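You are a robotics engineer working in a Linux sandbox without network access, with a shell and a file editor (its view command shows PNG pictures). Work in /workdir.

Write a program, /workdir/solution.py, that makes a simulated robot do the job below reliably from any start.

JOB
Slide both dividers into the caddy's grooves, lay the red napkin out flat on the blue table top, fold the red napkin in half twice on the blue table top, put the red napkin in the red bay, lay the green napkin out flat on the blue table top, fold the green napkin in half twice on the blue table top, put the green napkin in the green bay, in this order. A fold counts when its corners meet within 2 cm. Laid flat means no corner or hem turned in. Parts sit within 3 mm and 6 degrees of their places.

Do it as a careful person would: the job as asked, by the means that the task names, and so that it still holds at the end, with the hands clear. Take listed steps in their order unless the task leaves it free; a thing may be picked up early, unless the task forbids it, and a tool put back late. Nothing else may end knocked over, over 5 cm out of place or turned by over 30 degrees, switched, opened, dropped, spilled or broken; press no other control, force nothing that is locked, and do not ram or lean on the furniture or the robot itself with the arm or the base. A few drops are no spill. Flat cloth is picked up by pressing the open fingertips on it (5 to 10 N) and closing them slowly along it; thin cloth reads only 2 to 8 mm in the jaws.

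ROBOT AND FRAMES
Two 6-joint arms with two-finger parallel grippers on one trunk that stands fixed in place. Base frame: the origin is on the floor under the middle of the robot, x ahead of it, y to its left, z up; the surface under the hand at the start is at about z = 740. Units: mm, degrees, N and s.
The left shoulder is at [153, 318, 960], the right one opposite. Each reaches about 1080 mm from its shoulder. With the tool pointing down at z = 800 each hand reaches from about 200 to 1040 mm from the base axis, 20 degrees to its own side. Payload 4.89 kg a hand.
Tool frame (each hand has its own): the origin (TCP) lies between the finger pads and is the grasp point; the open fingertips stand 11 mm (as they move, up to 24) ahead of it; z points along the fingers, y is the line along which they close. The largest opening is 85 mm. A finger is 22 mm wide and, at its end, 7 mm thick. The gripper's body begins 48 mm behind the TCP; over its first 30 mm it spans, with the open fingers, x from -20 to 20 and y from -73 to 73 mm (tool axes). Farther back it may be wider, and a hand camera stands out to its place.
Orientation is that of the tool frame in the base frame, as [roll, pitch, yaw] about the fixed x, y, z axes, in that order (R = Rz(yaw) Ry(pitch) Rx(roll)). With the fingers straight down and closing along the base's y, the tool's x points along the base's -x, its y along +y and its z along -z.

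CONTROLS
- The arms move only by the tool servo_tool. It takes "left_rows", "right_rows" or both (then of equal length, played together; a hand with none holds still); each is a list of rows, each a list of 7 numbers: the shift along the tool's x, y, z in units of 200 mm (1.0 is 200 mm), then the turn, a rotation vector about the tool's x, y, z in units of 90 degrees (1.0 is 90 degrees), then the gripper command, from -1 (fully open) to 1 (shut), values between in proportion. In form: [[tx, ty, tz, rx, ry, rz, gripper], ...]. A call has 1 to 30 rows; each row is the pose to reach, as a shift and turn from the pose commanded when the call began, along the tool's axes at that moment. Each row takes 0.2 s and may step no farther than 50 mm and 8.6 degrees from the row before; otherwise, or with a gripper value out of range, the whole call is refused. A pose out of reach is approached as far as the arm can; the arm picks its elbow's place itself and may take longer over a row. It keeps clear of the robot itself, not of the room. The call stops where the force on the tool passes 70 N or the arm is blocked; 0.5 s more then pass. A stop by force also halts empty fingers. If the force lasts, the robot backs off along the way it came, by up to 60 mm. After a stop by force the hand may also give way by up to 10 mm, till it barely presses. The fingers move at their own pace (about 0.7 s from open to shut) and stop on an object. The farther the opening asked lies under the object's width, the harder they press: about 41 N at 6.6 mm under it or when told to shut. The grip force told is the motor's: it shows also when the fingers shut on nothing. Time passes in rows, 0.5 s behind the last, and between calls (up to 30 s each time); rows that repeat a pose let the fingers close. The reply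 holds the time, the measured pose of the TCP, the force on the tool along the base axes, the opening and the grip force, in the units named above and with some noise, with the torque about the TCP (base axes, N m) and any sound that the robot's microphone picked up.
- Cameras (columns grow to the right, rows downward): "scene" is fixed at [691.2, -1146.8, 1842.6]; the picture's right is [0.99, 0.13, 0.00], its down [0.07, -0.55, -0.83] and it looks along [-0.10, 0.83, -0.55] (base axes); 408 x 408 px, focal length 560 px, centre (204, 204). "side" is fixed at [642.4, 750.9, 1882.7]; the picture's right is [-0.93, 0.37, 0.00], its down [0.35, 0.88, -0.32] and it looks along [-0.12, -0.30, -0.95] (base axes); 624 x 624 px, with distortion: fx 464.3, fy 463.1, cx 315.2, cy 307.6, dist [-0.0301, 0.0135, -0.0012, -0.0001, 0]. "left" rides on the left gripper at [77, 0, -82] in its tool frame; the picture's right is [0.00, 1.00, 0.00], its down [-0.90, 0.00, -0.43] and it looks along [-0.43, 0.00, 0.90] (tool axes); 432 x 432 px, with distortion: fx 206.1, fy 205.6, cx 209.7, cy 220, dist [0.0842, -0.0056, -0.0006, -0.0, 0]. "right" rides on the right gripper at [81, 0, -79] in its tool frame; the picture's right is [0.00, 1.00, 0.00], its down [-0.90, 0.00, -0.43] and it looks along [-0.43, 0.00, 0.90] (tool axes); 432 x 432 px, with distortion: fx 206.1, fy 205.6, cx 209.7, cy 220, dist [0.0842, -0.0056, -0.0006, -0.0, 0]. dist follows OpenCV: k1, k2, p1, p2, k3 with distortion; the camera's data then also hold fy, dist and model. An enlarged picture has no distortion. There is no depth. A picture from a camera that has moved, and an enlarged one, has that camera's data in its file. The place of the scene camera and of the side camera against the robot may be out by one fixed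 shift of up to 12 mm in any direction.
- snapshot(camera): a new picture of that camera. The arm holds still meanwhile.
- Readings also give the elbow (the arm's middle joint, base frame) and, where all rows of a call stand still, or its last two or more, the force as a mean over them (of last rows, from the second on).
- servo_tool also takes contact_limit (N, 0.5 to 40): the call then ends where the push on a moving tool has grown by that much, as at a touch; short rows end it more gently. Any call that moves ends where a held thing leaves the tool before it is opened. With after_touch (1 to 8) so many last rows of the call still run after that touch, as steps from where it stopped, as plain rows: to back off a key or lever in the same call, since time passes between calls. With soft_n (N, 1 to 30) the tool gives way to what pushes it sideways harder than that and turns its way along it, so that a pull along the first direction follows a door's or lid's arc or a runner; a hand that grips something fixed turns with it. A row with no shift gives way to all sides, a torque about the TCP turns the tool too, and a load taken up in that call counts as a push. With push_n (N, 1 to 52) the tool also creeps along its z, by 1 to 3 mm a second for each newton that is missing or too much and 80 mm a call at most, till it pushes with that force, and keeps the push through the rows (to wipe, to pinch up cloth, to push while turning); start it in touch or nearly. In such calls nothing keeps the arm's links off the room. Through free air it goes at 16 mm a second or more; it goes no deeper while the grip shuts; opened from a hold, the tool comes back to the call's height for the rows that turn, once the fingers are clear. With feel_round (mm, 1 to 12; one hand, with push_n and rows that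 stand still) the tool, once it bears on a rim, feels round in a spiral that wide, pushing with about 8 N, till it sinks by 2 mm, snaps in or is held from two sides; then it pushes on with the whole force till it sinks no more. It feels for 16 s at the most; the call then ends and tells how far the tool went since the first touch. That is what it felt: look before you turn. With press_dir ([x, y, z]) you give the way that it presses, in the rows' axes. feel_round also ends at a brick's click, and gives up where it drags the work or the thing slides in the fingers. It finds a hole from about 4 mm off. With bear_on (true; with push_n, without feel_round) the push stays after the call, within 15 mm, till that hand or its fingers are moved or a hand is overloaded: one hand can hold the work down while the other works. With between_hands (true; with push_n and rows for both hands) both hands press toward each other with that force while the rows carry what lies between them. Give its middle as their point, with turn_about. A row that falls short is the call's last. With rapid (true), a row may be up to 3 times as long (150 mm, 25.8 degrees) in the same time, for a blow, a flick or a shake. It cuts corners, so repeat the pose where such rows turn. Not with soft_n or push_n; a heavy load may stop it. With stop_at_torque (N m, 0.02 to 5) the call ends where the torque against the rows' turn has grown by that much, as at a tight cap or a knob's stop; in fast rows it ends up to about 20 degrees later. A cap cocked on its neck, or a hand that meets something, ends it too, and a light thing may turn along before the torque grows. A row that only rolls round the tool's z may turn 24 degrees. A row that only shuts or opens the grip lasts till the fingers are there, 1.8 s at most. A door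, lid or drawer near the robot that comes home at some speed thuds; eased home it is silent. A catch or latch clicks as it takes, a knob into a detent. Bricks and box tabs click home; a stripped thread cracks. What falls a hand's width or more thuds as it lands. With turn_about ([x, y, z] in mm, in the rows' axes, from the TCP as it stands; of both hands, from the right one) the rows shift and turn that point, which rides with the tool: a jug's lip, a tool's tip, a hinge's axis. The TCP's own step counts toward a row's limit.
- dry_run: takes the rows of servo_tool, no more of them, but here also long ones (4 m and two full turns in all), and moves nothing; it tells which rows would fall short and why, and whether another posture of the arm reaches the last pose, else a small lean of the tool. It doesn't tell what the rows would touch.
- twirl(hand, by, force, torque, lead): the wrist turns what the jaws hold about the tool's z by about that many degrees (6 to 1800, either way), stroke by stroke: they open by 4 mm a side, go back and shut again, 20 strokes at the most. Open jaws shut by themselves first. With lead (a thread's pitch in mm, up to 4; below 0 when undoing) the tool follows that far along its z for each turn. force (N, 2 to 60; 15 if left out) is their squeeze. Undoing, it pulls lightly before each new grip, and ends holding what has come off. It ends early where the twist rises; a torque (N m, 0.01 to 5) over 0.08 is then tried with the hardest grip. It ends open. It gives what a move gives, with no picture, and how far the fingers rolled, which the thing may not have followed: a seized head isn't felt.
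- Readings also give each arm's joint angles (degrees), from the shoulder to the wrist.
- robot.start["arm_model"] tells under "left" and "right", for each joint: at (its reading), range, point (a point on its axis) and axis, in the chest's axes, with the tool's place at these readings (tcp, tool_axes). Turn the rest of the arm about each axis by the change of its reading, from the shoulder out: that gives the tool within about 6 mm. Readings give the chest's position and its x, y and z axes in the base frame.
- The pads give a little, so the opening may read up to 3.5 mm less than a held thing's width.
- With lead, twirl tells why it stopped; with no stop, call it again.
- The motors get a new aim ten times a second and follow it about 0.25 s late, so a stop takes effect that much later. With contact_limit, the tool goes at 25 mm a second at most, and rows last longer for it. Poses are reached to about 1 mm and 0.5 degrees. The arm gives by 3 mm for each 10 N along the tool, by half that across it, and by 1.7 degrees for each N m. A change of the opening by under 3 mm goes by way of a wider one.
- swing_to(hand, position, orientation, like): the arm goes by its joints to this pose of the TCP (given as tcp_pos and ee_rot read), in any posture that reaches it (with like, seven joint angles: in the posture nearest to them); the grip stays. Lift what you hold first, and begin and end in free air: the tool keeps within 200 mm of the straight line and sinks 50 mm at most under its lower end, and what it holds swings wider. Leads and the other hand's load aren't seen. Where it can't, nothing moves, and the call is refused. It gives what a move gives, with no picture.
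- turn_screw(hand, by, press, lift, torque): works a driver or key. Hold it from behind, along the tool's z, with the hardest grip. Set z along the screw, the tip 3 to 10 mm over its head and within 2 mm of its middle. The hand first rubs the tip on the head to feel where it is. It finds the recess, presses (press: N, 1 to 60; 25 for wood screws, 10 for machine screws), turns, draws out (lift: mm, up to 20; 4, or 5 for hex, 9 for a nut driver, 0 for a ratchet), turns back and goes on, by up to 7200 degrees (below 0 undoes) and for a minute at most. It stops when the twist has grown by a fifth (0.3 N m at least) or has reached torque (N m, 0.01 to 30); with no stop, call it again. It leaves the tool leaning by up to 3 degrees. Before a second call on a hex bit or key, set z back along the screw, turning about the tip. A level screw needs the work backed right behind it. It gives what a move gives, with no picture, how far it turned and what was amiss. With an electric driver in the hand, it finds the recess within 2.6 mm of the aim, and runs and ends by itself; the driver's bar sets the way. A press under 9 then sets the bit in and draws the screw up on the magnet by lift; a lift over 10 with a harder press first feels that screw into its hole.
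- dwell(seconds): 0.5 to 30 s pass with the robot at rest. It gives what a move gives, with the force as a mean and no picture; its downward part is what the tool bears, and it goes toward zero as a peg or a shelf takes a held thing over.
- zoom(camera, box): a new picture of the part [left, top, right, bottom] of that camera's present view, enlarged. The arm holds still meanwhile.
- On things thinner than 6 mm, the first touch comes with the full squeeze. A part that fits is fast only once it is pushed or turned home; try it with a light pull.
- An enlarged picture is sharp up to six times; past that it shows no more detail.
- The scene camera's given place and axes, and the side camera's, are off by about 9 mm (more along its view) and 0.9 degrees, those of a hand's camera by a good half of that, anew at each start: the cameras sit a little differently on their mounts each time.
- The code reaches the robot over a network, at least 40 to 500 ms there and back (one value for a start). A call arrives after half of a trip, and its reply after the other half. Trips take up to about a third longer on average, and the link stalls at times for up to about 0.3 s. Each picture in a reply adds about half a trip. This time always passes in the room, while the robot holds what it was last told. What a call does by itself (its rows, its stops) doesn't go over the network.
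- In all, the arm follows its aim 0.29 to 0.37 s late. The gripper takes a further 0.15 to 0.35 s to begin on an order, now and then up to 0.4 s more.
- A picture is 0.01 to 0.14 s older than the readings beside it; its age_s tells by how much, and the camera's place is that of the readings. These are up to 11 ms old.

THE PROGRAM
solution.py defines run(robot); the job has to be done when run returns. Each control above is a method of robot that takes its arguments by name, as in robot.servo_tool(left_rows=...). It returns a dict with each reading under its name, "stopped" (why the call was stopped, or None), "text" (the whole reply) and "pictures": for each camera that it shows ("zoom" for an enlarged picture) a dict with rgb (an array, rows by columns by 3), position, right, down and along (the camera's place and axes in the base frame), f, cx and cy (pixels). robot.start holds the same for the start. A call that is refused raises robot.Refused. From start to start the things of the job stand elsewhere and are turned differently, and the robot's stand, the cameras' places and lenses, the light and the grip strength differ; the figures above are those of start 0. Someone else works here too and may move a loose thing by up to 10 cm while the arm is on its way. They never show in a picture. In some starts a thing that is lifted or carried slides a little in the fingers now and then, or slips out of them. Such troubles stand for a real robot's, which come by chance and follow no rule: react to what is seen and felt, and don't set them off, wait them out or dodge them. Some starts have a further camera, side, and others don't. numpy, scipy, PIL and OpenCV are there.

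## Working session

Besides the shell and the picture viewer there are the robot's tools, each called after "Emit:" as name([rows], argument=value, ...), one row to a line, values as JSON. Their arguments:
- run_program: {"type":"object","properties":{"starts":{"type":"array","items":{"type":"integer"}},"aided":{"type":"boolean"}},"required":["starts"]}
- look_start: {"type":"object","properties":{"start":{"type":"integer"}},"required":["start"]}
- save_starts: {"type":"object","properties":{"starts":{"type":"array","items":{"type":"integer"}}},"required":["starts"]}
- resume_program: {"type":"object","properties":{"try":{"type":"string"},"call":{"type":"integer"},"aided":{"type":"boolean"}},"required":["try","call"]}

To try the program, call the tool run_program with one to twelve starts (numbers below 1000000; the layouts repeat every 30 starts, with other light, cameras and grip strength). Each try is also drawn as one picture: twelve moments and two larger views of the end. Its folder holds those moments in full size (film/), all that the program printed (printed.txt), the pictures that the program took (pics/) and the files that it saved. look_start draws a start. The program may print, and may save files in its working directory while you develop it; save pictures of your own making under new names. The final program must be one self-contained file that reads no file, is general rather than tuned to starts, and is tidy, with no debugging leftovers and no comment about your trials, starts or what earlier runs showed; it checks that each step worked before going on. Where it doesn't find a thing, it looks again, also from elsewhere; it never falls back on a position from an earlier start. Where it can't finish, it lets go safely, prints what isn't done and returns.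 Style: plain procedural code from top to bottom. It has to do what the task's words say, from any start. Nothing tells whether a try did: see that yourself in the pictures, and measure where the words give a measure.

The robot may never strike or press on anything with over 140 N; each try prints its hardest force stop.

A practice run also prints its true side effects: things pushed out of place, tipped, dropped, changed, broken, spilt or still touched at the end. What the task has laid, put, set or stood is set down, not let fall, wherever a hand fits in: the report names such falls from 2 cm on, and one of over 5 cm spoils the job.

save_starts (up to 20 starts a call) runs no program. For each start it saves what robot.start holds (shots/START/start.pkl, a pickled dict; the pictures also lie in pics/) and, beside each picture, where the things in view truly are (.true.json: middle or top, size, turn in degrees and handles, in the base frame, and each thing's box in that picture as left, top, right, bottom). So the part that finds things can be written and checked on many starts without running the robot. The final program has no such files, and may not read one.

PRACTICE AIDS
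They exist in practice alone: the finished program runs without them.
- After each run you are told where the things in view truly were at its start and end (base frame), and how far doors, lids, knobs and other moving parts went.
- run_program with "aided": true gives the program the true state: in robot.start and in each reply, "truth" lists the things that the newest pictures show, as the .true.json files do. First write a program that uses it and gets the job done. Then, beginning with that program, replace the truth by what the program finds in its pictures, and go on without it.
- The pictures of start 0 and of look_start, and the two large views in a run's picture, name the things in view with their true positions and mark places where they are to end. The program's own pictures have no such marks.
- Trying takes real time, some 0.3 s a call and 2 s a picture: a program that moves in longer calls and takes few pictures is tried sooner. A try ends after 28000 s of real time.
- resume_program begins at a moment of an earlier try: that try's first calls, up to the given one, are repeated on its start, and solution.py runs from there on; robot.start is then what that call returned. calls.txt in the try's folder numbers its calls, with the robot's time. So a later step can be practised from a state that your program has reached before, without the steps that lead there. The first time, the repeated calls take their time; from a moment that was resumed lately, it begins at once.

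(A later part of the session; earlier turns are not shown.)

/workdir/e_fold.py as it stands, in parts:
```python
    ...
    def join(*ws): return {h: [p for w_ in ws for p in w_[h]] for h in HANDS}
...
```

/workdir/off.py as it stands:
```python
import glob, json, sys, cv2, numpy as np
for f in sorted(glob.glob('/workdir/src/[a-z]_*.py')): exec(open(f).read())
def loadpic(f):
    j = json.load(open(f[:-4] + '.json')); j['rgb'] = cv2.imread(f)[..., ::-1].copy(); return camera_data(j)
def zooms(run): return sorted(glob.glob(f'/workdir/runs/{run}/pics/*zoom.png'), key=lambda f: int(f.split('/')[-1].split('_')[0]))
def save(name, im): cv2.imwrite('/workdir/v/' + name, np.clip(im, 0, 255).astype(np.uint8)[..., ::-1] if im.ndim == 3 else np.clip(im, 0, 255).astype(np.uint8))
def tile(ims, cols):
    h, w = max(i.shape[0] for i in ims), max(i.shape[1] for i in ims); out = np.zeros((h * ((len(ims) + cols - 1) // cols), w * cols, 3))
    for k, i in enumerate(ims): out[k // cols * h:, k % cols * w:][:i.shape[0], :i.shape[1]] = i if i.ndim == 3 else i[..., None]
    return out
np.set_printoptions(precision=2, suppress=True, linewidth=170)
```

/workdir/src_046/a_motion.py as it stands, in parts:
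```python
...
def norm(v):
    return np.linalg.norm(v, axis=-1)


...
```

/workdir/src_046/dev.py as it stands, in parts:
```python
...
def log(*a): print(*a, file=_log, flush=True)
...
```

Emit:
run_program(starts=[12,13,14,15,16,17,18,19,20,21,22,23], aided=true)

```text
start 12: the program ran to its end; ended at 697 s after 284 calls; force stops 0; side effects: none; picture: runs/047_start12/film.png
truly, at the start (base frame, mm): divider middle [574.0, 332.0, 766.0], turned -111.0 degrees; divider middle [642.0, 319.0, 766.0], turned -88.0 degrees; red napkin middle [475.0, 701.0, 759.0], its own corners [[462.0, 781.0, 741.0], [390.0, 681.0, 764.0], [434.0, 593.0, 741.0], [567.0, 773.0, 741.0]], 31% lying open; blue table top top [608.0, 380.0, 740.0], turned -90.0 degrees; red bay top [463.0, 45.0, 746.0], turned -90.0 degrees; green napkin middle [695.0, 690.0, 757.0], its own corners [[692.0, 796.0, 759.0], [682.0, 703.0, 741.0], [690.0, 562.0, 741.0], [730.0, 737.0, 741.0]], 25% lying open; green bay top [715.0, 45.0, 746.0], turned -90.0 degrees; table caddy middle [589.0, 45.0, 762.0], turned -90.0 degrees
truly, at the end (base frame, mm): divider middle [568.0, 46.0, 772.0], turned -90.0 degrees; divider middle [612.0, 45.0, 772.0], turned -90.0 degrees; red napkin middle [468.0, 56.0, 749.0], its own corners [[398.0, 134.0, 750.0], [402.0, 130.0, 749.0], [404.0, 135.0, 748.0], [438.0, 106.0, 762.0]], 26% lying open; blue table top top [608.0, 380.0, 740.0], turned -90.0 degrees; red bay top [463.0, 45.0, 746.0], turned -90.0 degrees; green napkin middle [473.0, 321.0, 744.0], its own corners [[386.0, 153.0, 741.0], [596.0, 212.0, 741.0], [598.0, 482.0, 741.0], [404.0, 368.0, 741.0]], 77% lying open; green bay top [715.0, 45.0, 746.0], turned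 -90.0 degrees; table caddy middle [589.0, 45.0, 762.0], turned -90.0 degrees

start 13: the program ran to its end; ended at 694 s after 273 calls; force stops 1, the hardest at 70 N; side effects: none; picture: runs/047_start13/film.png
truly, at the start (base frame, mm): divider middle [564.0, 339.0, 766.0], turned -84.0 degrees; divider middle [627.0, 301.0, 766.0], turned -79.0 degrees; red napkin middle [475.0, 701.0, 759.0], its own corners [[462.0, 781.0, 741.0], [390.0, 681.0, 764.0], [434.0, 593.0, 741.0], [567.0, 773.0, 741.0]], 31% lying open; blue table top top [608.0, 380.0, 740.0], turned -90.0 degrees; red bay top [463.0, 45.0, 746.0], turned -90.0 degrees; green napkin middle [695.0, 690.0, 757.0], its own corners [[692.0, 796.0, 759.0], [682.0, 703.0, 741.0], [690.0, 562.0, 741.0], [730.0, 737.0, 741.0]], 25% lying open; green bay top [715.0, 45.0, 746.0], turned -90.0 degrees; table caddy middle [589.0, 45.0, 762.0], turned -90.0 degrees
truly, at the end (base frame, mm): divider middle [567.0, 44.0, 772.0], turned -90.0 degrees; divider middle [612.0, 45.0, 772.0], turned -90.0 degrees; red napkin middle [429.0, 49.0, 763.0], its own corners [[413.0, 66.0, 747.0], [384.0, 103.0, 747.0], [388.0, 117.0, 747.0], [330.0, 52.0, 754.0]], 26% lying open; blue table top top [608.0, 380.0, 740.0], turned -90.0 degrees; red bay top [463.0, 45.0, 746.0], turned -90.0 degrees; green napkin middle [629.0, 448.0, 751.0], its own corners [[678.0, 451.0, 748.0], [734.0, 526.0, 741.0], [594.0, 385.0, 741.0], [679.0, 372.0, 748.0]], 31% lying open; green bay top [715.0, 45.0, 746.0], turned -90.0 degrees
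truly, parts that move: light switch rocker turns from -7 (shut) to 7 (open) degrees: 7 at the start, 7 to 7 on the way, 7 at the end

start 14: the program ran to its end; ended at 728 s after 320 calls; force stops 0; side effects: none; picture: runs/047_start14/film.png
truly, at the start (base frame, mm): divider middle [595.0, 321.0, 766.0], turned -98.0 degrees; divider middle [680.0, 402.0, 766.0], turned -63.0 degrees; red napkin middle [475.0, 701.0, 759.0], its own corners [[462.0, 781.0, 741.0], [390.0, 681.0, 764.0], [434.0, 593.0, 741.0], [567.0, 773.0, 741.0]], 31% lying open; blue table top top [608.0, 380.0, 740.0], turned -90.0 degrees; red bay top [463.0, 45.0, 746.0], turned -90.0 degrees; green napkin middle [695.0, 690.0, 757.0], its own corners [[692.0, 796.0, 759.0], [682.0, 703.0, 741.0], [690.0, 562.0, 741.0], [730.0, 737.0, 741.0]], 25% lying open; green bay top [715.0, 45.0, 746.0], turned -90.0 degrees; table caddy middle [589.0, 45.0, 762.0], turned -90.0 degrees; light switch rocker middle [884.0, -200.0, 1143.0], turned to 7.0 degrees (shut -7.0, open 7.0)
truly, at the end (base frame, mm): divider middle [566.0, 44.0, 772.0], turned -90.0 degrees; divider middle [610.0, 44.0, 772.0], turned -90.0 degrees; red napkin middle [439.0, 36.0, 765.0], its own corners [[318.0, -23.0, 774.0], [439.0, 59.0, 747.0], [400.0, 113.0, 755.0], [421.0, 76.0, 768.0]], 27% lying open; blue table top top [608.0, 380.0, 740.0], turned -90.0 degrees; red bay top [463.0, 45.0, 746.0], turned -90.0 degrees; green napkin middle [719.0, 29.0, 751.0], its own corners [[624.0, 71.0, 748.0], [626.0, 67.0, 747.0], [650.0, 107.0, 749.0], [685.0, 100.0, 759.0]], 28% lying open; green bay top [715.0, 45.0, 746.0], turned -90.0 degrees; table caddy middle [589.0, 45.0,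 762.0], turned -90.0 degrees; light switch rocker middle [884.0, -200.0, 1143.0], turned to 7.0 degrees (shut -7.0, open 7.0)
truly, parts that move: light switch rocker turns from -7 (shut) to 7 (open) degrees: 7 at the start, 7 to 7 on the way, 7 at the end

start 15: the program ran to its end; ended at 512 s after 220 calls; force stops 0; side effects: none; picture: runs/047_start15/film.png
truly, at the start (base frame, mm): divider middle [561.0, 316.0, 766.0], turned -89.0 degrees; divider middle [643.0, 269.0, 766.0], turned -89.0 degrees; red napkin middle [475.0, 701.0, 759.0], its own corners [[462.0, 781.0, 741.0], [390.0, 681.0, 764.0], [434.0, 593.0, 741.0], [567.0, 773.0, 741.0]], 31% lying open; blue table top top [608.0, 380.0, 740.0], turned -90.0 degrees; red bay top [463.0, 45.0, 746.0], turned -90.0 degrees; green napkin middle [695.0, 690.0, 757.0], its own corners [[692.0, 796.0, 759.0], [682.0, 703.0, 741.0], [690.0, 562.0, 741.0], [730.0, 737.0, 741.0]], 25% lying open; green bay top [715.0, 45.0, 746.0], turned -90.0 degrees; table caddy middle [589.0, 45.0, 762.0], turned -90.0 degrees
truly, at the end (base frame, mm): divider middle [566.0, 44.0, 772.0], turned -90.0 degrees; divider middle [612.0, 44.0, 772.0], turned -90.0 degrees; red napkin middle [463.0, 40.0, 772.0], its own corners [[441.0, -28.0, 747.0], [469.0, -2.0, 747.0], [476.0, 31.0, 747.0], [447.0, 100.0, 747.0]], 20% lying open; blue table top top [608.0, 380.0, 740.0], turned -90.0 degrees; red bay top [463.0, 45.0, 746.0], turned -90.0 degrees; green napkin middle [595.0, 391.0, 748.0], its own corners [[562.0, 368.0, 741.0], [671.0, 462.0, 743.0], [585.0, 455.0, 741.0], [480.0, 245.0, 749.0]], 60% lying open; green bay top [715.0, 45.0, 746.0], turned -90.0 degrees
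truly, parts that move: light switch rocker turns from -7 (shut) to 7 (open) degrees: 7 at the start, 7 to 7 on the way, 7 at the end

start 16: the program ran to its end; ended at 805 s after 348 calls; force stops 0; side effects: none; picture: runs/047_start16/film.png
truly, at the start (base frame, mm): divider middle [599.0, 335.0, 766.0], turned -80.0 degrees; divider middle [688.0, 300.0, 766.0], turned -100.0 degrees; red napkin middle [475.0, 701.0, 759.0], its own corners [[462.0, 781.0, 741.0], [390.0, 681.0, 764.0], [434.0, 593.0, 741.0], [567.0, 773.0, 741.0]], 31% lying open; blue table top top [608.0, 380.0, 740.0], turned -90.0 degrees; red bay top [463.0, 45.0, 746.0], turned -90.0 degrees; green napkin middle [695.0, 690.0, 757.0], its own corners [[692.0, 796.0, 759.0], [682.0, 703.0, 741.0], [690.0, 562.0, 741.0], [730.0, 737.0, 741.0]], 25% lying open; green bay top [715.0, 45.0, 746.0], turned -90.0 degrees; table caddy middle [589.0, 45.0, 762.0], turned -90.0 degrees; light switch rocker middle [884.0, -200.0, 1143.0], turned to 7.0 degrees (shut -7.0, open 7.0)
truly, at the end (base frame, mm): divider middle [566.0, 45.0, 772.0], turned -90.0 degrees; divider middle [610.0, 45.0, 772.0], turned -90.0 degrees; red napkin middle [445.0, 47.0, 759.0], its own corners [[392.0, 70.0, 747.0], [405.0, 40.0, 746.0], [399.0, 80.0, 747.0], [407.0, 132.0, 748.0]], 25% lying open; blue table top top [608.0, 380.0, 740.0], turned -90.0 degrees; red bay top [462.0, 44.0, 746.0], turned -90.0 degrees; green napkin middle [714.0, 50.0, 749.0], its own corners [[651.0, 126.0, 747.0], [643.0, 124.0, 747.0], [637.0, 122.0, 748.0], [659.0, 122.0, 751.0]], 26% lying open; green bay top [714.0, 45.0, 746.0], turned -90.0 degrees; table caddy middle [588.0, 44.0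, 762.0], turned -90.0 degrees; light switch rocker middle [884.0, -200.0, 1143.0], turned to 7.0 degrees (shut -7.0, open 7.0)
truly, parts that move: light switch rocker turns from -7 (shut) to 7 (open) degrees: 7 at the start, 7 to 7 on the way, 7 at the end

start 17: the program ran to its end; ended at 864 s after 357 calls; force stops 0; side effects: napkin green on the floor; picture: runs/047_start17/film.png
truly, at the start (base frame, mm): divider middle [601.0, 302.0, 766.0], turned -90.0 degrees; divider middle [686.0, 345.0, 766.0], turned -95.0 degrees; red napkin middle [475.0, 701.0, 759.0], its own corners [[462.0, 781.0, 741.0], [390.0, 681.0, 764.0], [434.0, 593.0, 741.0], [567.0, 773.0, 741.0]], 31% lying open; blue table top top [608.0, 380.0, 740.0], turned -90.0 degrees; red bay top [463.0, 45.0, 746.0], turned -90.0 degrees; green napkin middle [695.0, 690.0, 757.0], its own corners [[692.0, 796.0, 759.0], [682.0, 703.0, 741.0], [690.0, 562.0, 741.0], [730.0, 737.0, 741.0]], 25% lying open; green bay top [715.0, 45.0, 746.0], turned -90.0 degrees; table caddy middle [589.0, 45.0, 762.0], turned -90.0 degrees
truly, at the end (base frame, mm): divider middle [566.0, 44.0, 772.0], turned -90.0 degrees; divider middle [611.0, 44.0, 772.0], turned -90.0 degrees; red napkin middle [459.0, 49.0, 749.0], its own corners [[391.0, 121.0, 748.0], [389.0, 122.0, 747.0], [393.0, 122.0, 747.0], [392.0, 123.0, 757.0]], 26% lying open; blue table top top [608.0, 380.0, 740.0], turned -90.0 degrees; red bay top [462.0, 45.0, 746.0], turned -90.0 degrees; green napkin middle [595.0, -284.0, 16.0], its own corners [[528.0, -243.0, 10.0], [518.0, -283.0, 1.0], [563.0, -327.0, 1.0], [554.0, -253.0, 1.0]], 21% lying open; green bay top [714.0, 45.0, 746.0], turned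 -90.0 degrees; table caddy middle [588.0, 45.0, 762.0], turned -90.0 degrees; light switch rocker middle [884.0, -200.0, 1143.0], turned to 7.0 degrees (shut -7.0, open 7.0)
truly, parts that move: light switch rocker turns from -7 (shut) to 7 (open) degrees: 7 at the start, 7 to 7 on the way, 7 at the end

start 18: the program ran to its end; ended at 803 s after 322 calls; force stops 0; side effects: none; picture: runs/047_start18/film.png
truly, at the start (base frame, mm): divider middle [566.0, 296.0, 766.0], turned -96.0 degrees; divider middle [649.0, 297.0, 766.0], turned -111.0 degrees; red napkin middle [475.0, 701.0, 759.0], its own corners [[462.0, 781.0, 741.0], [390.0, 681.0, 764.0], [434.0, 593.0, 741.0], [567.0, 773.0, 741.0]], 31% lying open; blue table top top [608.0, 380.0, 740.0], turned -90.0 degrees; red bay top [463.0, 45.0, 746.0], turned -90.0 degrees; green napkin middle [695.0, 690.0, 757.0], its own corners [[692.0, 796.0, 759.0], [682.0, 703.0, 741.0], [690.0, 562.0, 741.0], [730.0, 737.0, 741.0]], 25% lying open; green bay top [715.0, 45.0, 746.0], turned -90.0 degrees; table caddy middle [589.0, 45.0, 762.0], turned -90.0 degrees
truly, at the end (base frame, mm): divider middle [567.0, 45.0, 772.0], turned -90.0 degrees; divider middle [612.0, 44.0, 772.0], turned -90.0 degrees; red napkin middle [462.0, 46.0, 768.0], its own corners [[390.0, 57.0, 747.0], [451.0, 41.0, 748.0], [373.0, 9.0, 747.0], [490.0, 51.0, 747.0]], 20% lying open; blue table top top [608.0, 380.0, 740.0], turned -90.0 degrees; red bay top [463.0, 45.0, 746.0], turned -90.0 degrees; green napkin middle [718.0, 49.0, 750.0], its own corners [[639.0, 124.0, 751.0], [642.0, 113.0, 748.0], [642.0, 114.0, 747.0], [687.0, 112.0, 761.0]], 27% lying open; green bay top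 [715.0, 45.0, 746.0], turned -90.0 degrees; table caddy middle [589.0, 45.0, 762.0], turned -90.0 degrees

start 19: the program ran to its end; ended at 585 s after 258 calls; force stops 0; side effects: none; picture: runs/047_start19/film.png
truly, at the start (base frame, mm): divider middle [589.0, 355.0, 766.0], turned -69.0 degrees; divider middle [691.0, 359.0, 766.0], turned -69.0 degrees; red napkin middle [475.0, 701.0, 759.0], its own corners [[462.0, 781.0, 741.0], [390.0, 681.0, 764.0], [434.0, 593.0, 741.0], [567.0, 773.0, 741.0]], 31% lying open; blue table top top [608.0, 380.0, 740.0], turned -90.0 degrees; red bay top [463.0, 45.0, 746.0], turned -90.0 degrees; green napkin middle [695.0, 690.0, 757.0], its own corners [[692.0, 796.0, 759.0], [682.0, 703.0, 741.0], [690.0, 562.0, 741.0], [730.0, 737.0, 741.0]], 25% lying open; green bay top [715.0, 45.0, 746.0], turned -90.0 degrees; table caddy middle [589.0, 45.0, 762.0], turned -90.0 degrees
truly, at the end (base frame, mm): divider middle [567.0, 44.0, 772.0], turned -90.0 degrees; divider middle [612.0, 44.0, 772.0], turned -90.0 degrees; red napkin middle [510.0, 39.0, 754.0], its own corners [[441.0, 107.0, 750.0], [467.0, 116.0, 748.0], [444.0, 113.0, 750.0], [462.0, 112.0, 759.0]], 21% lying open; blue table top top [608.0, 380.0, 740.0], turned -90.0 degrees; red bay top [463.0, 45.0, 746.0], turned -90.0 degrees; green napkin middle [576.0, 377.0, 744.0], its own corners [[393.0, 488.0, 750.0], [688.0, 500.0, 751.0], [670.0, 202.0, 741.0], [652.0, 417.0, 747.0]], 58% lying open; green bay top [715.0, 45.0, 746.0], turned -90.0 degrees; table caddy middle [589.0, 45.0, 762.0], turned -90.0 degrees
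truly, parts that move: light switch rocker turns from -7 (shut) to 7 (open) degrees: 7 at the start, 7 to 7 on the way, 7 at the end

start 20: the program ran to its end; ended at 687 s after 303 calls; force stops 0; side effects: none; picture: runs/047_start20/film.png
truly, at the start (base frame, mm): divider middle [619.0, 345.0, 766.0], turned -98.0 degrees; divider middle [553.0, 311.0, 766.0], turned -80.0 degrees; red napkin middle [475.0, 701.0, 759.0], its own corners [[462.0, 781.0, 741.0], [390.0, 681.0, 764.0], [434.0, 593.0, 741.0], [567.0, 773.0, 741.0]], 31% lying open; blue table top top [608.0, 380.0, 740.0], turned -90.0 degrees; red bay top [463.0, 45.0, 746.0], turned -90.0 degrees; green napkin middle [695.0, 690.0, 757.0], its own corners [[692.0, 796.0, 759.0], [682.0, 703.0, 741.0], [690.0, 562.0, 741.0], [730.0, 737.0, 741.0]], 25% lying open; green bay top [715.0, 45.0, 746.0], turned -90.0 degrees; table caddy middle [589.0, 45.0, 762.0], turned -90.0 degrees
truly, at the end (base frame, mm): divider middle [612.0, 44.0, 772.0], turned -90.0 degrees; divider middle [568.0, 45.0, 772.0], turned -90.0 degrees; red napkin middle [428.0, 45.0, 764.0], its own corners [[339.0, 55.0, 746.0], [381.0, 27.0, 747.0], [394.0, 116.0, 749.0], [422.0, 97.0, 764.0]], 27% lying open; blue table top top [608.0, 380.0, 740.0], turned -90.0 degrees; red bay top [463.0, 45.0, 746.0], turned -90.0 degrees; green napkin middle [549.0, 341.0, 743.0], its own corners [[674.0, 495.0, 746.0], [393.0, 478.0, 741.0], [415.0, 183.0, 741.0], [652.0, 261.0, 740.0]], 87% lying open; green bay top [715.0, 45.0, 746.0], turned -90.0 degrees; table caddy middle [589.0, 45.0, 762.0], turned -90.0 degrees
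truly, parts that move: light switch rocker turns from -7 (shut) to 7 (open) degrees: 7 at the start, 7 to 7 on the way, 7 at the end

start 21: the program ran to its end; ended at 554 s after 260 calls; force stops 0; side effects: none; picture: runs/047_start21/film.png
truly, at the start (base frame, mm): divider middle [595.0, 299.0, 766.0], turned -75.0 degrees; divider middle [697.0, 354.0, 766.0], turned -88.0 degrees; red napkin middle [475.0, 701.0, 759.0], its own corners [[462.0, 781.0, 741.0], [390.0, 681.0, 764.0], [434.0, 593.0, 741.0], [567.0, 773.0, 741.0]], 31% lying open; blue table top top [608.0, 380.0, 740.0], turned -90.0 degrees; red bay top [463.0, 45.0, 746.0], turned -90.0 degrees; green napkin middle [695.0, 690.0, 757.0], its own corners [[692.0, 796.0, 759.0], [682.0, 703.0, 741.0], [690.0, 562.0, 741.0], [730.0, 737.0, 741.0]], 25% lying open; green bay top [715.0, 45.0, 746.0], turned -90.0 degrees; table caddy middle [589.0, 45.0, 762.0], turned -90.0 degrees; light switch rocker middle [884.0, -200.0, 1143.0], turned to 7.0 degrees (shut -7.0, open 7.0)
truly, at the end (base frame, mm): divider middle [567.0, 45.0, 772.0], turned -90.0 degrees; divider middle [611.0, 44.0, 772.0], turned -90.0 degrees; red napkin middle [462.0, 49.0, 749.0], its own corners [[403.0, 118.0, 752.0], [382.0, 123.0, 748.0], [383.0, 127.0, 747.0], [421.0, 105.0, 762.0]], 28% lying open; blue table top top [608.0, 380.0, 740.0], turned -90.0 degrees; red bay top [463.0, 45.0, 746.0], turned -90.0 degrees; green napkin middle [554.0, 356.0, 744.0], its own corners [[387.0, 486.0, 741.0], [688.0, 489.0, 752.0], [702.0, 213.0, 750.0], [453.0, 246.0, 741.0]], 72% lying open; green bay top [715.0, 45.0, 746.0], turned -90.0 degrees; table caddy middle [589.0, 45.0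, 762.0], turned -90.0 degrees
truly, parts that move: light switch rocker turns from -7 (shut) to 7 (open) degrees: 7 at the start, 7 to 7 on the way, 7 at the end

start 22: the program ran to its end; ended at 534 s after 271 calls; force stops 0; side effects: none; picture: runs/047_start22/film.png
truly, at the start (base frame, mm): divider middle [593.0, 271.0, 766.0], turned -97.0 degrees; divider middle [651.0, 321.0, 766.0], turned -89.0 degrees; red napkin middle [475.0, 701.0, 759.0], its own corners [[462.0, 781.0, 741.0], [390.0, 681.0, 764.0], [434.0, 593.0, 741.0], [567.0, 773.0, 741.0]], 31% lying open; blue table top top [608.0, 380.0, 740.0], turned -90.0 degrees; red bay top [463.0, 45.0, 746.0], turned -90.0 degrees; green napkin middle [695.0, 690.0, 757.0], its own corners [[692.0, 796.0, 759.0], [682.0, 703.0, 741.0], [690.0, 562.0, 741.0], [730.0, 737.0, 741.0]], 25% lying open; green bay top [715.0, 45.0, 746.0], turned -90.0 degrees; table caddy middle [589.0, 45.0, 762.0], turned -90.0 degrees; light switch rocker middle [884.0, -200.0, 1143.0], turned to 7.0 degrees (shut -7.0, open 7.0)
truly, at the end (base frame, mm): divider middle [566.0, 46.0, 772.0], turned -90.0 degrees; divider middle [610.0, 46.0, 772.0], turned -90.0 degrees; red napkin middle [471.0, 45.0, 767.0], its own corners [[367.0, 35.0, 748.0], [426.0, -3.0, 747.0], [510.0, 71.0, 747.0], [491.0, 53.0, 760.0]], 19% lying open; blue table top top [608.0, 380.0, 740.0], turned -90.0 degrees; red bay top [463.0, 45.0, 746.0], turned -90.0 degrees; green napkin middle [420.0, 328.0, 750.0], its own corners [[413.0, 171.0, 758.0], [395.0, 197.0, 745.0], [382.0, 457.0, 744.0], [462.0, 372.0, 741.0]], 25% lying open; green bay top [715.0, 45.0, 746.0], turned -90.0 degrees; table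 caddy middle [589.0, 45.0, 762.0], turned -90.0 degrees
truly, parts that move: light switch rocker turns from -7 (shut) to 7 (open) degrees: 7 at the start, 7 to 7 on the way, 7 at the end

start 23: the program ran to its end; ended at 771 s after 341 calls; force stops 0; side effects: none; picture: runs/047_start23/film.png
truly, at the start (base frame, mm): divider middle [604.0, 288.0, 766.0], turned -88.0 degrees; divider middle [690.0, 375.0, 766.0], turned -107.0 degrees; red napkin middle [475.0, 701.0, 759.0], its own corners [[462.0, 781.0, 741.0], [390.0, 681.0, 764.0], [434.0, 593.0, 741.0], [567.0, 773.0, 741.0]], 31% lying open; blue table top top [608.0, 380.0, 740.0], turned -90.0 degrees; red bay top [463.0, 45.0, 746.0], turned -90.0 degrees; green napkin middle [695.0, 690.0, 757.0], its own corners [[692.0, 796.0, 759.0], [682.0, 703.0, 741.0], [690.0, 562.0, 741.0], [730.0, 737.0, 741.0]], 25% lying open; green bay top [715.0, 45.0, 746.0], turned -90.0 degrees; table caddy middle [589.0, 45.0, 762.0], turned -90.0 degrees
truly, at the end (base frame, mm): divider middle [568.0, 44.0, 772.0], turned -90.0 degrees; divider middle [613.0, 45.0, 772.0], turned -90.0 degrees; red napkin middle [460.0, 48.0, 770.0], its own corners [[503.0, 13.0, 752.0], [470.0, 80.0, 749.0], [401.0, 24.0, 748.0], [426.0, 15.0, 746.0]], 20% lying open; blue table top top [608.0, 380.0, 740.0], turned -90.0 degrees; red bay top [464.0, 45.0, 746.0], turned -90.0 degrees; green napkin middle [757.0, 13.0, 759.0], its own corners [[670.0, 67.0, 747.0], [686.0, 73.0, 747.0], [705.0, 90.0, 762.0], [707.0, 73.0, 759.0]], 21% lying open; green bay top [716.0, 45.0, 746.0], turned -90.0 degrees; table caddy middle [590.0, 45.0, 762.0], turned -90.0 degrees; light switch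 rocker middle [884.0, -200.0, 1143.0], turned to 7.0 degrees (shut -7.0, open 7.0)
truly, parts that move: light switch rocker turns from -7 (shut) to 7 (open) degrees: 7 at the start, 7 to 7 on the way, 7 at the end
```

```bash
cd /workdir && cat > brief.py <<'E'
import sys,re,glob,numpy as np
starts=sys.argv[2:] or sorted((int(d.split('start')[1]) for d in glob.glob(f'/workdir/runs/{sys.argv[1]}_start*')))
for s in starts:
    on=False; out=[]
    L=open(f'/workdir/runs/{sys.argv[1]}_start{s}/log.txt').read().split('\n')
    for i,l in enumerate(L):
        if l.startswith('VARIANT'): on=True; out.append(f'\n#{s}'+re.findall(r"'colour': '(\w)",l)[0]); continue
        if not on: continue
        m=re.match(r'(\d+) \[\d+\] (.*)',l)
        if 'STOP' in l: out.append('STOP:'+('slip' if 'left the tool' in l else 'force' if 'force on' in l else 'reach '+''.join((re.findall(r'(\w+) hand out.*?\(row \d+: ([^(;]*)',l)+[('?',)])[0])[:30] if 'reach' in l else l[:60]))
        st=re.match(r'STATE \d+ (strip|packet|bay) (\[\[.*\]\]) ([\d.]+)',l)
        if st:
            c=np.array(eval(st[2])); d=np.sort(np.linalg.norm(c[:,None]-c,axis=2)[np.triu_indices(4,1)])
            out.append('<%d,%d>'%(d[0],d[1]) if st[1]=='strip' else '<<%d>>'%d[-1])
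        if not m: continue
        t=m[2]
        if t.startswith('VIEW'):
            n=t.split()[1]
            if 'corner' not in n: out.append(('\n     ' if 'heap' in n and not out[-1].startswith('\n') else '')+n[:7]+(f'@{m[1]}' if 'heap' in n or 'strip' in n else '')+':'+t.split()[2].lstrip('0'))
        elif t.startswith('corner'): out.append('c%s'%(round(float(re.findall(r"'short': ([\d.]+)",t)[0])) if 'short' in t else 'None'))
        elif t.startswith('uncurl'): out.append('U'+t.split()[1])
        elif t.startswith('rubbed'): out.append('R')
        elif t.startswith('note'): out.append(t[5:])
        elif t.startswith('shut'):
            w=[x.split(', ')[2] for x in re.findall(r'\((.*?)\)',t)]
            if float(w[0])<15: out.append('p'+'/'.join(w))
        elif t.startswith('put down'): out.append('PUT')
    print(' '.join(out)[1:])
E
python3 brief.py 047
```

```text
#12r 01_heap@175:.33 p2.2 02_kite:.26 p1.4 03_tria:.58 p1.5 04_laid:1.02 c0 c22 R c24 R c22 c1 c1 11_flat:1.02 p1.5/2.4 12_stri@389:.53 <2,38> STOP:slip 13_pack:.27 <<46>> 14_bay:None <<50>> 
#12g 15_heap@507:.26 p4.6 16_kite:.16 p1.5 17_tria:.29 PUT 
     18_heap@592:.35 p0.0 p0.0 p8.0 19_kite:.26 p1.6 20_tria:.75 STOP:reach leftthe arm would meet the oth PUT STOP:reach rightthe arm would meet the ot STOP:reach rightthe arm would meet the ot
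#13r 01_heap@156:.33 p2.5 02_kite:.25 p1.7 03_tria:.55 p4.2 STOP:slip PUT 
     04_heap@273:.29 p3.9 05_kite:.13 p2.4 06_tria:.47 p2.1 07_laid:1.02 c1 c2 c1 c1 12_flat:1.02 p1.9/2.1 13_stri@450:.53 <1,3> STOP:force 14_pack:.28 <<43>> 15_bay:None <<87>> 
#13g 16_heap@561:.27 p3.9 17_kite:.17 p3.8 18_tria:.33 PUT 
     19_heap@643:.34 p2.9 20_kite:.04 PUT
#14r 01_heap@139:.33 p1.9 02_kite:.24 p0.0 p2.1 03_tria:.58 p1.7 04_laid:1.02 c6 c23 R c21 R c22 c1 c1 11_flat:1.02 p2.0/1.9 12_stri@332:.53 <3,39> STOP:slip 13_pack:.28 <<40>> 14_bay:None <<159>> 
#14g 15_heap@429:.26 p3.7 16_kite:.19 p1.6 17_tria:.56 p2.1 18_laid:1.0 c6 c15 R c15 R c15 c2 c10 R c5 26_flat:1.01 p2.4/1.9 27_stri@644:.52 <9,24> STOP:slip 28_pack:.27 <<30>> 29_bay:None <<68>>
#15r 01_heap@159:.33 p1.9 02_kite:.28 p1.6 03_tria:.57 p1.3 STOP:slip PUT 
     04_heap@265:.35 p4.3 05_kite:.03 PUT PUT p2.4 
#15g 06_heap@357:.26 p3.6 STOP:slip STOP:slip 07_kite:.13 p0.9 p2.0 08_tria:.55 p1.4 STOP:reach rightthe arm would meet the ot PUT STOP:reach leftthe arm would meet the oth 
     09_heap@476:.64 p1.6 10_kite:.32 PUT
#16r 01_heap@153:.33 p2.0 02_kite:.27 p0.4 p2.2 03_tria:.57 p1.5 04_laid:.98 c7 c23 U1.3 c1 c2 c2 10_flat:1.0 p2.1/1.5 11_stri@362:.55 <13,34> 12_pack:.3 <<112>> 13_bay:None <<92>> 
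#16g 14_heap@454:.26 p5.6 15_kite:.14 p1.7 16_tria:.22 PUT 
     17_heap@534:.26 p0.0 p1.7 18_kite:.23 p0.2 p1.8 19_tria:.58 p1.7 20_laid:1.02 c4 c4 c1 c1 25_flat:1.02 p2.0/2.2 26_stri@712:.53 <5,7> 27_pack:.27 <<21>> 28_bay:None <<22>>
#17r 01_heap@166:.33 p2.2 02_kite:.23 p0.0 p2.5 03_tria:.61 p1.7 04_laid:1.02 c10 R c3 c1 c3 c2 10_flat:1.03 p1.9/1.9 11_stri@364:.53 <4,7> STOP:slip 12_pack:.28 <<10>> 13_bay:None <<10>> 
#17g 14_heap@466:.26 p0.0 p2.5 15_kite:.22 p0.9 p2.4 16_tria:.52 p1.8 17_laid:.96 c24 R c26 R c23 c12 R c12 R c12 c1 c9 26_flat:.96 p2.1/3.4 27_stri@739:.54 <32,39> 28_pack:.27 <<57>> 29_bay:None <<91>>
#18r 01_heap@166:.33 p2.0 02_kite:.26 p1.8 03_tria:.56 p1.6 PUT 
     04_heap@267:.32 p2.1 05_kite:.1 PUT PUT p6.9 
#18g 06_heap@368:.26 p0.3 p2.5 07_kite:.1 p8.0 08_tria:.26 PUT 
     09_heap@473:.31 p0.2 p2.3 10_kite:.18 p2.2 11_tria:.51 p2.0 12_laid:1.01 c2 c18 R c19 R c19 c0 c3 19_flat:1.02 p2.1/1.9 20_stri@696:.52 <3,33> 21_pack:.29 <<42>> 22_bay:None <<50>>
#19r 01_heap@147:.33 p2.0 02_kite:.24 p0.0 p7.4 03_tria:.57 p1.6 04_laid:1.02 c3 c5 c1 c3 09_flat:1.02 p1.8/1.5 10_stri@324:.53 <2,15> STOP:slip 11_pack:.28 <<22>> 12_bay:None <<27>> 
#19g 13_heap@422:.26 p6.5 14_kite:.08 PUT 
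     15_heap@477:.3 p0.5 p1.8 16_kite:.15 p0.8 p1.5 17_tria:.51 p2.3 18_laid:.59
#20r 01_heap@144:.33 p1.9 02_kite:.27 p0.1 p4.2 03_tria:.55 p1.6 04_laid:.99 c10 R c7 c24 R c23 R c21 c1 c4 12_flat:1.01 p2.1/1.9 13_stri@362:.53 <7,32> 14_pack:.28 <<39>> 15_bay:None <<94>> 
#20g 16_heap@470:.26 p0.0 p4.4 17_kite:.14 p2.2 18_tria:.24 PUT 
     19_heap@561:.25 p8.4 20_kite:.28 p2.3 21_tria:.56 p0.0 p4.8 22_laid:.92
#21r 01_heap@136:.33 p2.0 02_kite:.23 p1.8 03_tria:.56 p1.7 04_laid:1.02 c8 c15 R c15 R c15 c2 c2 11_flat:1.02 p1.8/3.5 12_stri@324:.53 <1,24> 13_pack:.26 <<32>> 14_bay:None <<46>> 
#21g 15_heap@417:.26 p3.8 16_kite:.07 PUT 
     17_heap@461:.28 p1.9 18_kite:.08 p2.1 19_tria:.49 p2.1 20_laid:.75
#22r 01_heap@236:.33 p1.8 02_kite:.24 p1.2 03_tria:.57 p1.7 STOP:slip PUT 
     04_heap@327:.3 p1.6 05_kite:None PUT PUT p10.5 
#22g 06_heap@398:.26 p6.8 07_kite:.12 p5.3 08_tria:.23 PUT 
     09_heap@479:.24 p0.0 p0.0 p0.0 PUT
#23r 01_heap@267:.33 p2.0 02_kite:.16 PUT 
     03_heap@313:.33 p4.6 04_kite:.1 PUT PUT p1.5 
#23g 05_heap@395:.26 p4.5 06_kite:.1 PUT 
     07_heap@452:.36 p1.9 08_kite:.19 p2.1 09_tria:.49 p0.0 p1.5 10_laid:1.0 c16 R c9 U1.9 c16 c1 c7 c4 17_flat:1.0 p0.1/1.9 p1.1 18_stri@679:.51 <3,22> 19_pack:.27 <<27>> 20_bay:None <<44>>
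```

```bash
cd /workdir && python3 views.py 047 laid 8 200 240
```

```text
(no output)
```

View /workdir/v/a.png

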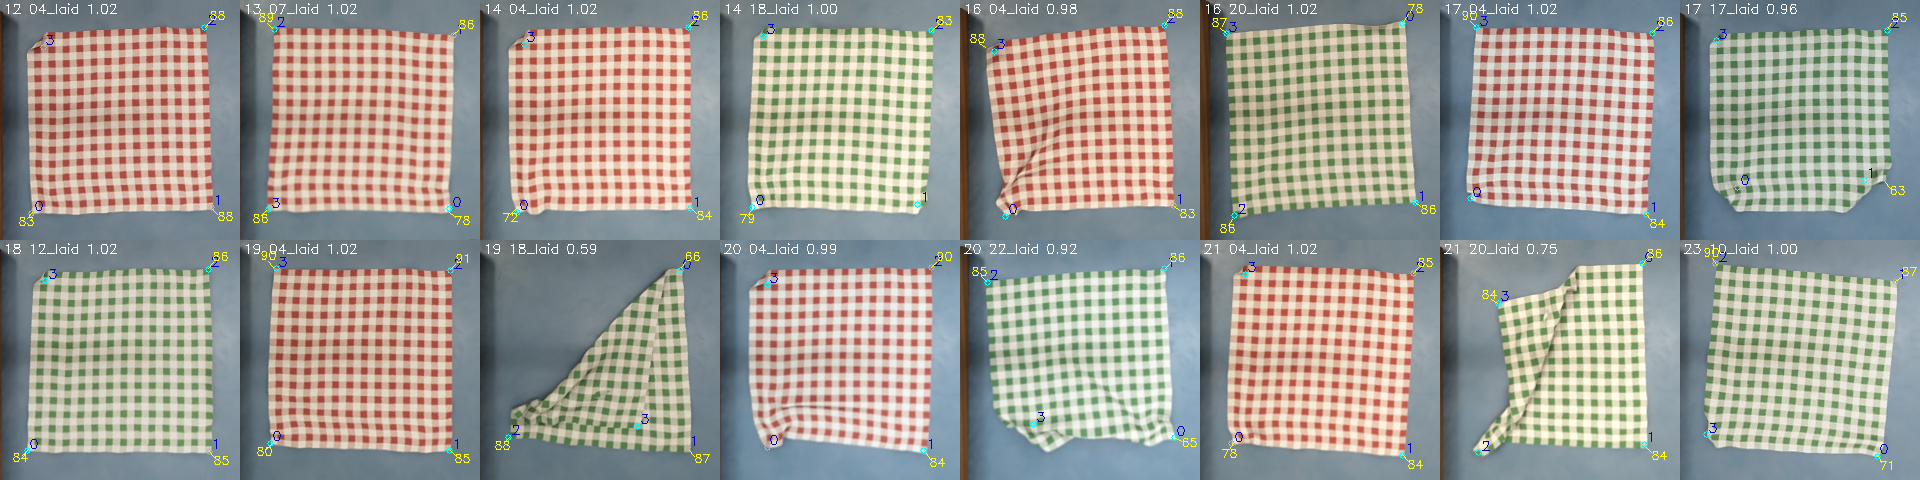

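```bash
cd /workdir && for s in 12 13 14 16 17 18 19 20 21 23; do echo == $s; grep -E "^STATE|^VARIANT|STOP.*left the tool" runs/047_start$s/log.txt | grep -v "hang 1" | sed -E "s/VARIANT.*'stow/stow/; s/STATE //; s/\], \[/|/g; s/, / /g; s/(STOP [0-9.]+).*/\1 slip/" | cut -c1-120; done | awk '/stow/{h=$0;next} /strip/{print h} {print}' | head -150
```

```text
== 12
stow': 'two' 'foot': 20 'slant': 25 'wide': 44 'w2': ((76 26) (76 26))}
389 strip [[387 195 744|390 495 741|390 497 741|413 222 753]] 302.0 756.0 []
409 gathered [[388 218 744|388 469 741|388 471 741|413 246 753]] 253.0 769.0 []
416 gathered [[389 242 744|387 446 741|388 448 741|413 269 753]] 206.0 789.0 []
   STOP 417.2 slip
431 shut [[378 251 744|388 439 741|387 438 742|406 278 754]] 188.0 793.0 [6.2 4.9]
433 hang [[369 346 763|384 350 772|380 353 775|404 329 792]] 49.0 912.0 [3.2 4.9]
444 laid [[373 385 742|381 370 742|379 370 741|402 349 756]] 48.0 794.0 [3.9 4.4]
460 packet [[373 385 742|382 370 742|380 370 741|400 350 756]] 46.0 758.0 []
474 scooped [[371 380 743|379 370 742|377 370 741|404 346 756]] 49.0 760.0 [7.1 2.3]
477 hang [[415 386 824|420 381 827|424 386 830|396 361 867]] 53.0 978.0 [3.1 1.8]
486 in [[398 134 750|402 130 749|404 134 748|438 106 762]] 50.0 773.0 [3.5 2.4]
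498 bay [[398 134 750|402 130 749|404 135 748|438 106 762]] 50.0 765.0 []
== 13
   STOP 246.8 slip
stow': 'one' 'foot': 20 'slant': 40 'wide': 44 'w2': ((76 26) (76 26))}
450 strip [[390 496 745|391 495 746|388 193 741|385 194 741]] 303.0 749.0 []
467 gathered [[395 476 745|395 473 745|389 217 741|386 218 741]] 259.0 770.0 []
476 gathered [[398 455 746|396 450 746|389 240 741|386 241 741]] 215.0 781.0 []
492 shut [[409 458 745|405 449 747|389 237 741|386 238 741]] 222.0 786.0 [3.1 4.8]
494 hang [[414 352 746|407 358 758|373 335 759|377 345 757]] 46.0 903.0 [3.1 4.8]
505 laid [[353 332 741|362 342 741|364 373 742|363 374 741]] 43.0 784.0 [3.1 4.9]
520 packet [[353 332 741|362 342 741|364 373 742|363 374 741]] 43.0 762.0 []
531 scooped [[353 332 741|362 342 741|366 373 742|363 374 741]] 43.0 761.0 [2.1]
534 hang [[392 313 763|422 341 811|410 352 813|393 333 764]] 66.0 970.0 [2.1]
543 in [[413 65 747|384 103 747|388 117 747|331 50 754]] 88.0 806.0 [2.1]
552 bay [[413 66 747|384 103 747|388 117 747|330 52 754]] 87.0 805.0 []
== 14
stow': 'one' 'foot': 30 'slant': 45 'wide': 56 'w2': ((76 26) (76 26))}
332 strip [[389 196 741|392 495 741|389 496 741|413 223 756]] 300.0 756.0 []
348 gathered [[388 223 741|389 471 741|387 470 741|412 250 756]] 248.0 771.0 []
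356 gathered [[388 245 741|394 451 741|393 450 741|412 272 757]] 206.0 786.0 []
   STOP 357.6 slip
366 shut [[385 249 741|400 450 741|398 449 741|410 276 757]] 202.0 789.0 [4.3 2.4]
368 hang [[385 341 760|399 347 756|395 349 760|408 324 791]] 43.0 907.0 [3.2 2.4]
378 laid [[367 366 741|362 350 741|363 352 741|399 345 760]] 43.0 787.0 [3.7 2.4]
392 packet [[368 366 741|363 350 741|364 352 741|398 346 760]] 41.0 760.0 []
402 scooped [[364 366 741|360 350 741|361 353 741|394 345 760]] 41.0 784.0 [1.6]
405 hang [[386 268 741|401 296 741|390 350 830|351 314 853]] 126.0 973.0 [1.6]
414 in [[317 -23 776|439 59 747|400 113 755|426 76 767]] 161.0 807.0 [1.6]
422 bay [[318 -23 774|439 59 747|400 113 755|421 76 768]] 160.0 807.0 []
stow': 'two' 'foot': 20 'slant': 25 'wide': 44 'w2': ((84 26),)}
644 strip [[390 195 741|396 490 748|392 497 753|403 212 752]] 302.0 753.0 []
660 gathered [[391 224 741|395 461 748|391 467 752|403 241 752]] 243.0 769.0 []
   STOP 660.8 slip
664 shut [[389 227 741|394 461 748|390 466 752|402 246 753]] 239.0 777.0 [3.7 2.9]
666 hang [[389 355 762|394 362 769|382 365 767|401 336 783]] 38.0 915.0 [3.3 2.9]
676 laid [[376 367 749|379 363 742|377 370 741|399 356 755]] 30.0 776.0 [3.5 2.9]
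690 packet [[377 368 749|380 364 742|378 371 741|400 356 755]] 30.0 761.0 []
704 scooped [[381 360 748|382 361 742|380 368 741|404 349 755]] 34.0 761.0 [10.9 2.7]
707 hang [[418 357 822|425 351 823|427 359 819|403 356 854]] 43.0 975.0 [10.9 2.4]
718 in [[619 71 748|621 68 747|643 109 749|677 104 758]] 67.0 780.0 [10.4 2.9]
728 bay [[624 71 748|626 67 747|650 107 749|685 100 759]] 69.0 779.0 []
== 16
stow': 'one' 'foot': 20 'slant': 40 'wide': 44 'w2': ((84 26),)}
362 strip [[379 202 747|390 499 741|392 486 742|410 188 749]] 312.0 756.0 []
378 gathered [[381 231 746|390 468 741|392 456 742|413 216 748]] 253.0 771.0 []
386 shut [[382 232 746|407 468 741|403 452 741|412 217 749]] 251.0 776.0 [8.9 2.3]
389 hang [[432 330 744|447 383 741|400 343 773|410 313 764]] 82.0 912.0 [8.9 2.3]
399 laid [[325 254 749|316 266 741|379 352 743|372 347 746]] 112.0 777.0 [2.6 2.3]
414 packet [[325 254 749|316 266 741|379 352 742|372 348 746]] 112.0 763.0 []
425 scooped [[324 254 749|316 266 741|379 352 742|371 348 746]] 113.0 761.0 [1.9]
429 hang [[412 256 742|419 265 741|450 319 817|391 342 824]] 121.0 972.0 [1.6]
437 in [[392 70 747|405 40 747|399 80 747|407 132 748]] 92.0 797.0 [1.6]
446 bay [[392 70 747|405 40 746|399 80 747|407 132 748]] 92.0 797.0 []
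stow': 'one' 'foot': 30 'slant': 45 'wide': 56 'w2': ((70 32) (70 32) (70 26))}
712 strip [[392 497 746|389 497 741|390 191 741|393 198 742]] 306.0 754.0 []
727 gathered [[392 477 745|388 477 741|389 211 741|392 218 742]] 266.0 769.0 []
733 gathered [[392 460 742|390 461 741|389 230 741|392 237 742]] 231.0 777.0 []
739 gathered [[391 441 742|389 442 741|392 250 741|393 258 742]] 192.0 781.0 []
743 shut [[393 439 742|391 442 741|398 249 741|399 256 742]] 193.0 787.0 [10.5 3.8]
745 hang [[393 364 761|394 352 756|403 351 741|397 350 761]] 26.0 894.0 [10.5 3.8]
756 laid [[373 358 741|371 360 742|355 348 741|373 353 743]] 21.0 785.0 [4.4 3.8]
770 packet [[373 359 741|371 360 741|355 348 741|373 354 743]] 21.0 760.0 []
783 scooped [[361 360 741|359 361 741|343 349 741|361 354 743]] 21.0 759.0 [3.3]
786 hang [[401 353 819|401 349 813|395 344 808|394 345 822]] 15.0 969.0 [2.7]
795 in [[651 127 747|643 124 747|638 122 748|660 122 751]] 22.0 769.0 [2.7]
805 bay [[651 126 747|643 124 747|637 122 748|659 122 751]] 22.0 765.0 []
== 17
stow': 'one' 'foot': 30 'slant': 45 'wide': 56 'w2': ((84 26),)}
364 strip [[391 196 741|387 496 741|389 494 744|389 199 748]] 300.0 749.0 []
381 gathered [[393 224 741|387 467 741|389 465 743|390 227 748]] 243.0 771.0 []
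   STOP 381.9 slip
395 shut [[392 226 741|388 467 741|390 465 744|390 229 748]] 241.0 772.0 [5.1 4.2]
398 hang [[392 341 764|390 352 758|388 355 766|392 330 768]] 25.0 914.0 [5.1 4.2]
409 laid [[373 361 742|370 364 741|376 367 741|375 364 750]] 10.0 776.0 [3.6 4.2]
424 packet [[373 360 742|370 364 741|376 367 741|375 364 750]] 10.0 752.0 []
435 scooped [[363 362 742|360 365 741|367 368 741|364 365 750]] 10.0 755.0 [2.6]
439 hang [[409 354 815|419 358 813|424 356 816|401 358 820]] 23.0 968.0 [2.6]
447 in [[391 121 748|389 122 747|393 122 747|392 123 757]] 10.0 768.0 [2.6]
457 bay [[391 121 748|389 122 747|393 122 747|392 123 757]] 10.0 760.0 []
stow': 'two' 'foot': 20 'slant': 25 'wide': 44 'w2': ((70 32) (70 32) (70 26))}
739 strip [[397 181 749|377 475 752|405 500 741|403 213 750]] 319.0 755.0 []
755 gathered [[399 202 749|380 456 752|410 479 741|405 233 750]] 277.0 767.0 []
762 gathered [[399 220 749|381 439 752|410 462 741|405 251 750]] 242.0 778.0 []
768 gathered [[397 242 749|384 422 752|416 447 741|403 273 750]] 206.0 789.0 []
783 shut [[400 239 749|384 420 752|413 445 741|403 275 750]] 207.0 795.0 [3.2 2.5]
785 hang [[400 318 750|381 359 789|404 344 767|399 325 783]] 60.0 899.0 [3.2 2.5]
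795 laid [[355 350 749|410 363 750|379 347 741|393 349 753]] 57.0 794.0 [3.2 2.5]
811 packet [[356 349 749|412 361 747|379 347 741|393 348 752]] 57.0 767.0 []
840 scooped [[362 349 750|413 360 745|379 347 741|403 350 753]] 52.0 767.0 [2.4 5.9]
843 hang [[381 341 822|401 355 829|405 306 805|371 344 869]] 82.0 976.0 [2.4 1.8]
852 in [[645 101 766|643 100 747|639 41 747|682 105 758]] 78.0 776.0 [2.4 1.8]
864 bay [[528 -243 10|518 -283 1|563 -327 1|554 -253 1]] 91.0 50.0 []
== 18
stow': 'one' 'foot': 20 'slant': 40 'wide': 44 'w2': ((84 30) (60 22))}
696 strip [[386 191 741|388 493 743|387 495 746|403 217 753]] 304.0 753.0 []
712 gathered [[386 219 741|388 466 743|387 468 746|402 245 753]] 249.0 772.0 []
720 gathered [[386 237 741|388 448 743|387 450 746|402 263 753]] 213.0 785.0 []
739 shut [[382 238 741|407 451 743|403 450 746|399 274 753]] 214.0 790.0 [3.1 3.2]
742 hang [[385 341 757|406 347 757|403 359 762|401 328 795]] 45.0 912.0 [3.1 3.2]
752 laid [[364 366 741|365 344 742|364 343 741|403 356 755]] 43.0 789.0 [3.1 3.2]
768 packet [[364 367 741|366 344 742|365 344 741|403 356 755]] 43.0 767.0 []
781 scooped [[364 366 741|365 344 742|365 344 741|406 355 755]] 46.0 764.0 [3.0]
784 hang [[405 353 807|415 342 811|425 345 811|386 338 859]] 62.0 977.0 [2.3]
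793 in [[639 124 751|642 113 748|642 114 747|687 111 761]] 51.0 776.0 [2.3]
803 bay [[639 124 751|642 113 748|642 114 747|687 112 761]] 50.0 772.0 []
== 19
stow': 'one' 'foot': 20 'slant': 40 'wide': 44 'w2': ((70 32) (70 32) (70 26))}
324 strip [[394 193 741|389 494 741|390 496 741|393 199 755]] 303.0 756.0 []
339 gathered [[395 212 741|390 475 741|390 477 741|394 218 755]] 265.0 768.0 []
346 gathered [[395 229 741|391 458 741|391 459 741|394 235 755]] 230.0 779.0 []
352 gathered [[395 248 741|391 436 741|391 438 741|394 255 755]] 190.0 782.0 []
   STOP 353.0 slip
356 shut [[403 242 741|390 432 741|390 434 741|399 254 754]] 192.0 786.0 [3.8 2.8]
358 hang [[405 337 743|393 340 760|392 340 762|395 324 764]] 27.0 894.0 [3.8 2.8]
369 laid [[354 351 741|374 363 743|372 364 742|371 361 752]] 23.0 786.0 [4.2 2.8]
383 packet [[355 351 741|374 362 743|372 363 743|371 361 752]] 22.0 768.0 []
393 scooped [[365 353 741|384 363 743|375 364 743|382 361 752]] 22.0 774.0 [2.6]
396 hang [[389 340 819|391 349 838|400 349 819|378 343 838]] 30.0 976.0 [2.5]
404 in [[398 106 749|423 116 748|401 113 749|414 112 759]] 27.0 781.0 [2.5]
414 bay [[441 107 750|467 116 748|444 113 750|462 112 759]] 28.0 794.0 []
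== 20
stow': 'one' 'foot': 30 'slant': 45 'wide': 56 'w2': ((70 32) (70 32) (70 26))}
362 strip [[390 201 752|388 494 741|389 501 741|412 225 754]] 300.0 756.0 []
377 gathered [[393 219 752|387 474 741|388 481 741|414 244 754]] 262.0 770.0 []
383 gathered [[393 237 751|387 456 741|387 463 741|415 262 753]] 226.0 782.0 []
390 gathered [[394 257 751|388 436 741|388 443 741|415 283 753]] 186.0 789.0 []
404 shut [[392 254 752|389 436 741|388 440 741|413 283 755]] 186.0 797.0 [3.2 2.7]
406 hang [[392 336 747|391 348 761|388 350 760|414 326 783]] 43.0 904.0 [3.2 2.7]
416 laid [[354 359 751|369 360 742|367 363 741|390 341 758]] 41.0 795.0 [3.4 2.7]
430 packet [[355 359 751|370 360 742|368 363 741|390 341 758]] 40.0 761.0 []
442 scooped [[348 359 751|363 360 742|361 363 741|385 341 758]] 42.0 764.0 [11.0]
445 hang [[376 313 779|383 321 780|375 344 811|356 311 850]] 76.0 969.0 [9.8]
453 in [[339 55 746|381 27 747|394 116 749|422 97 764]] 95.0 797.0 [1.9]
462 bay [[339 55 746|381 27 747|394 116 749|422 97 764]] 95.0 797.0 []
== 21
stow': 'two' 'foot': 20 'slant': 25 'wide': 44 'w2': ((84 30) (60 22))}
324 strip [[389 194 741|387 494 741|387 495 742|402 211 753]] 301.0 753.0 []
```

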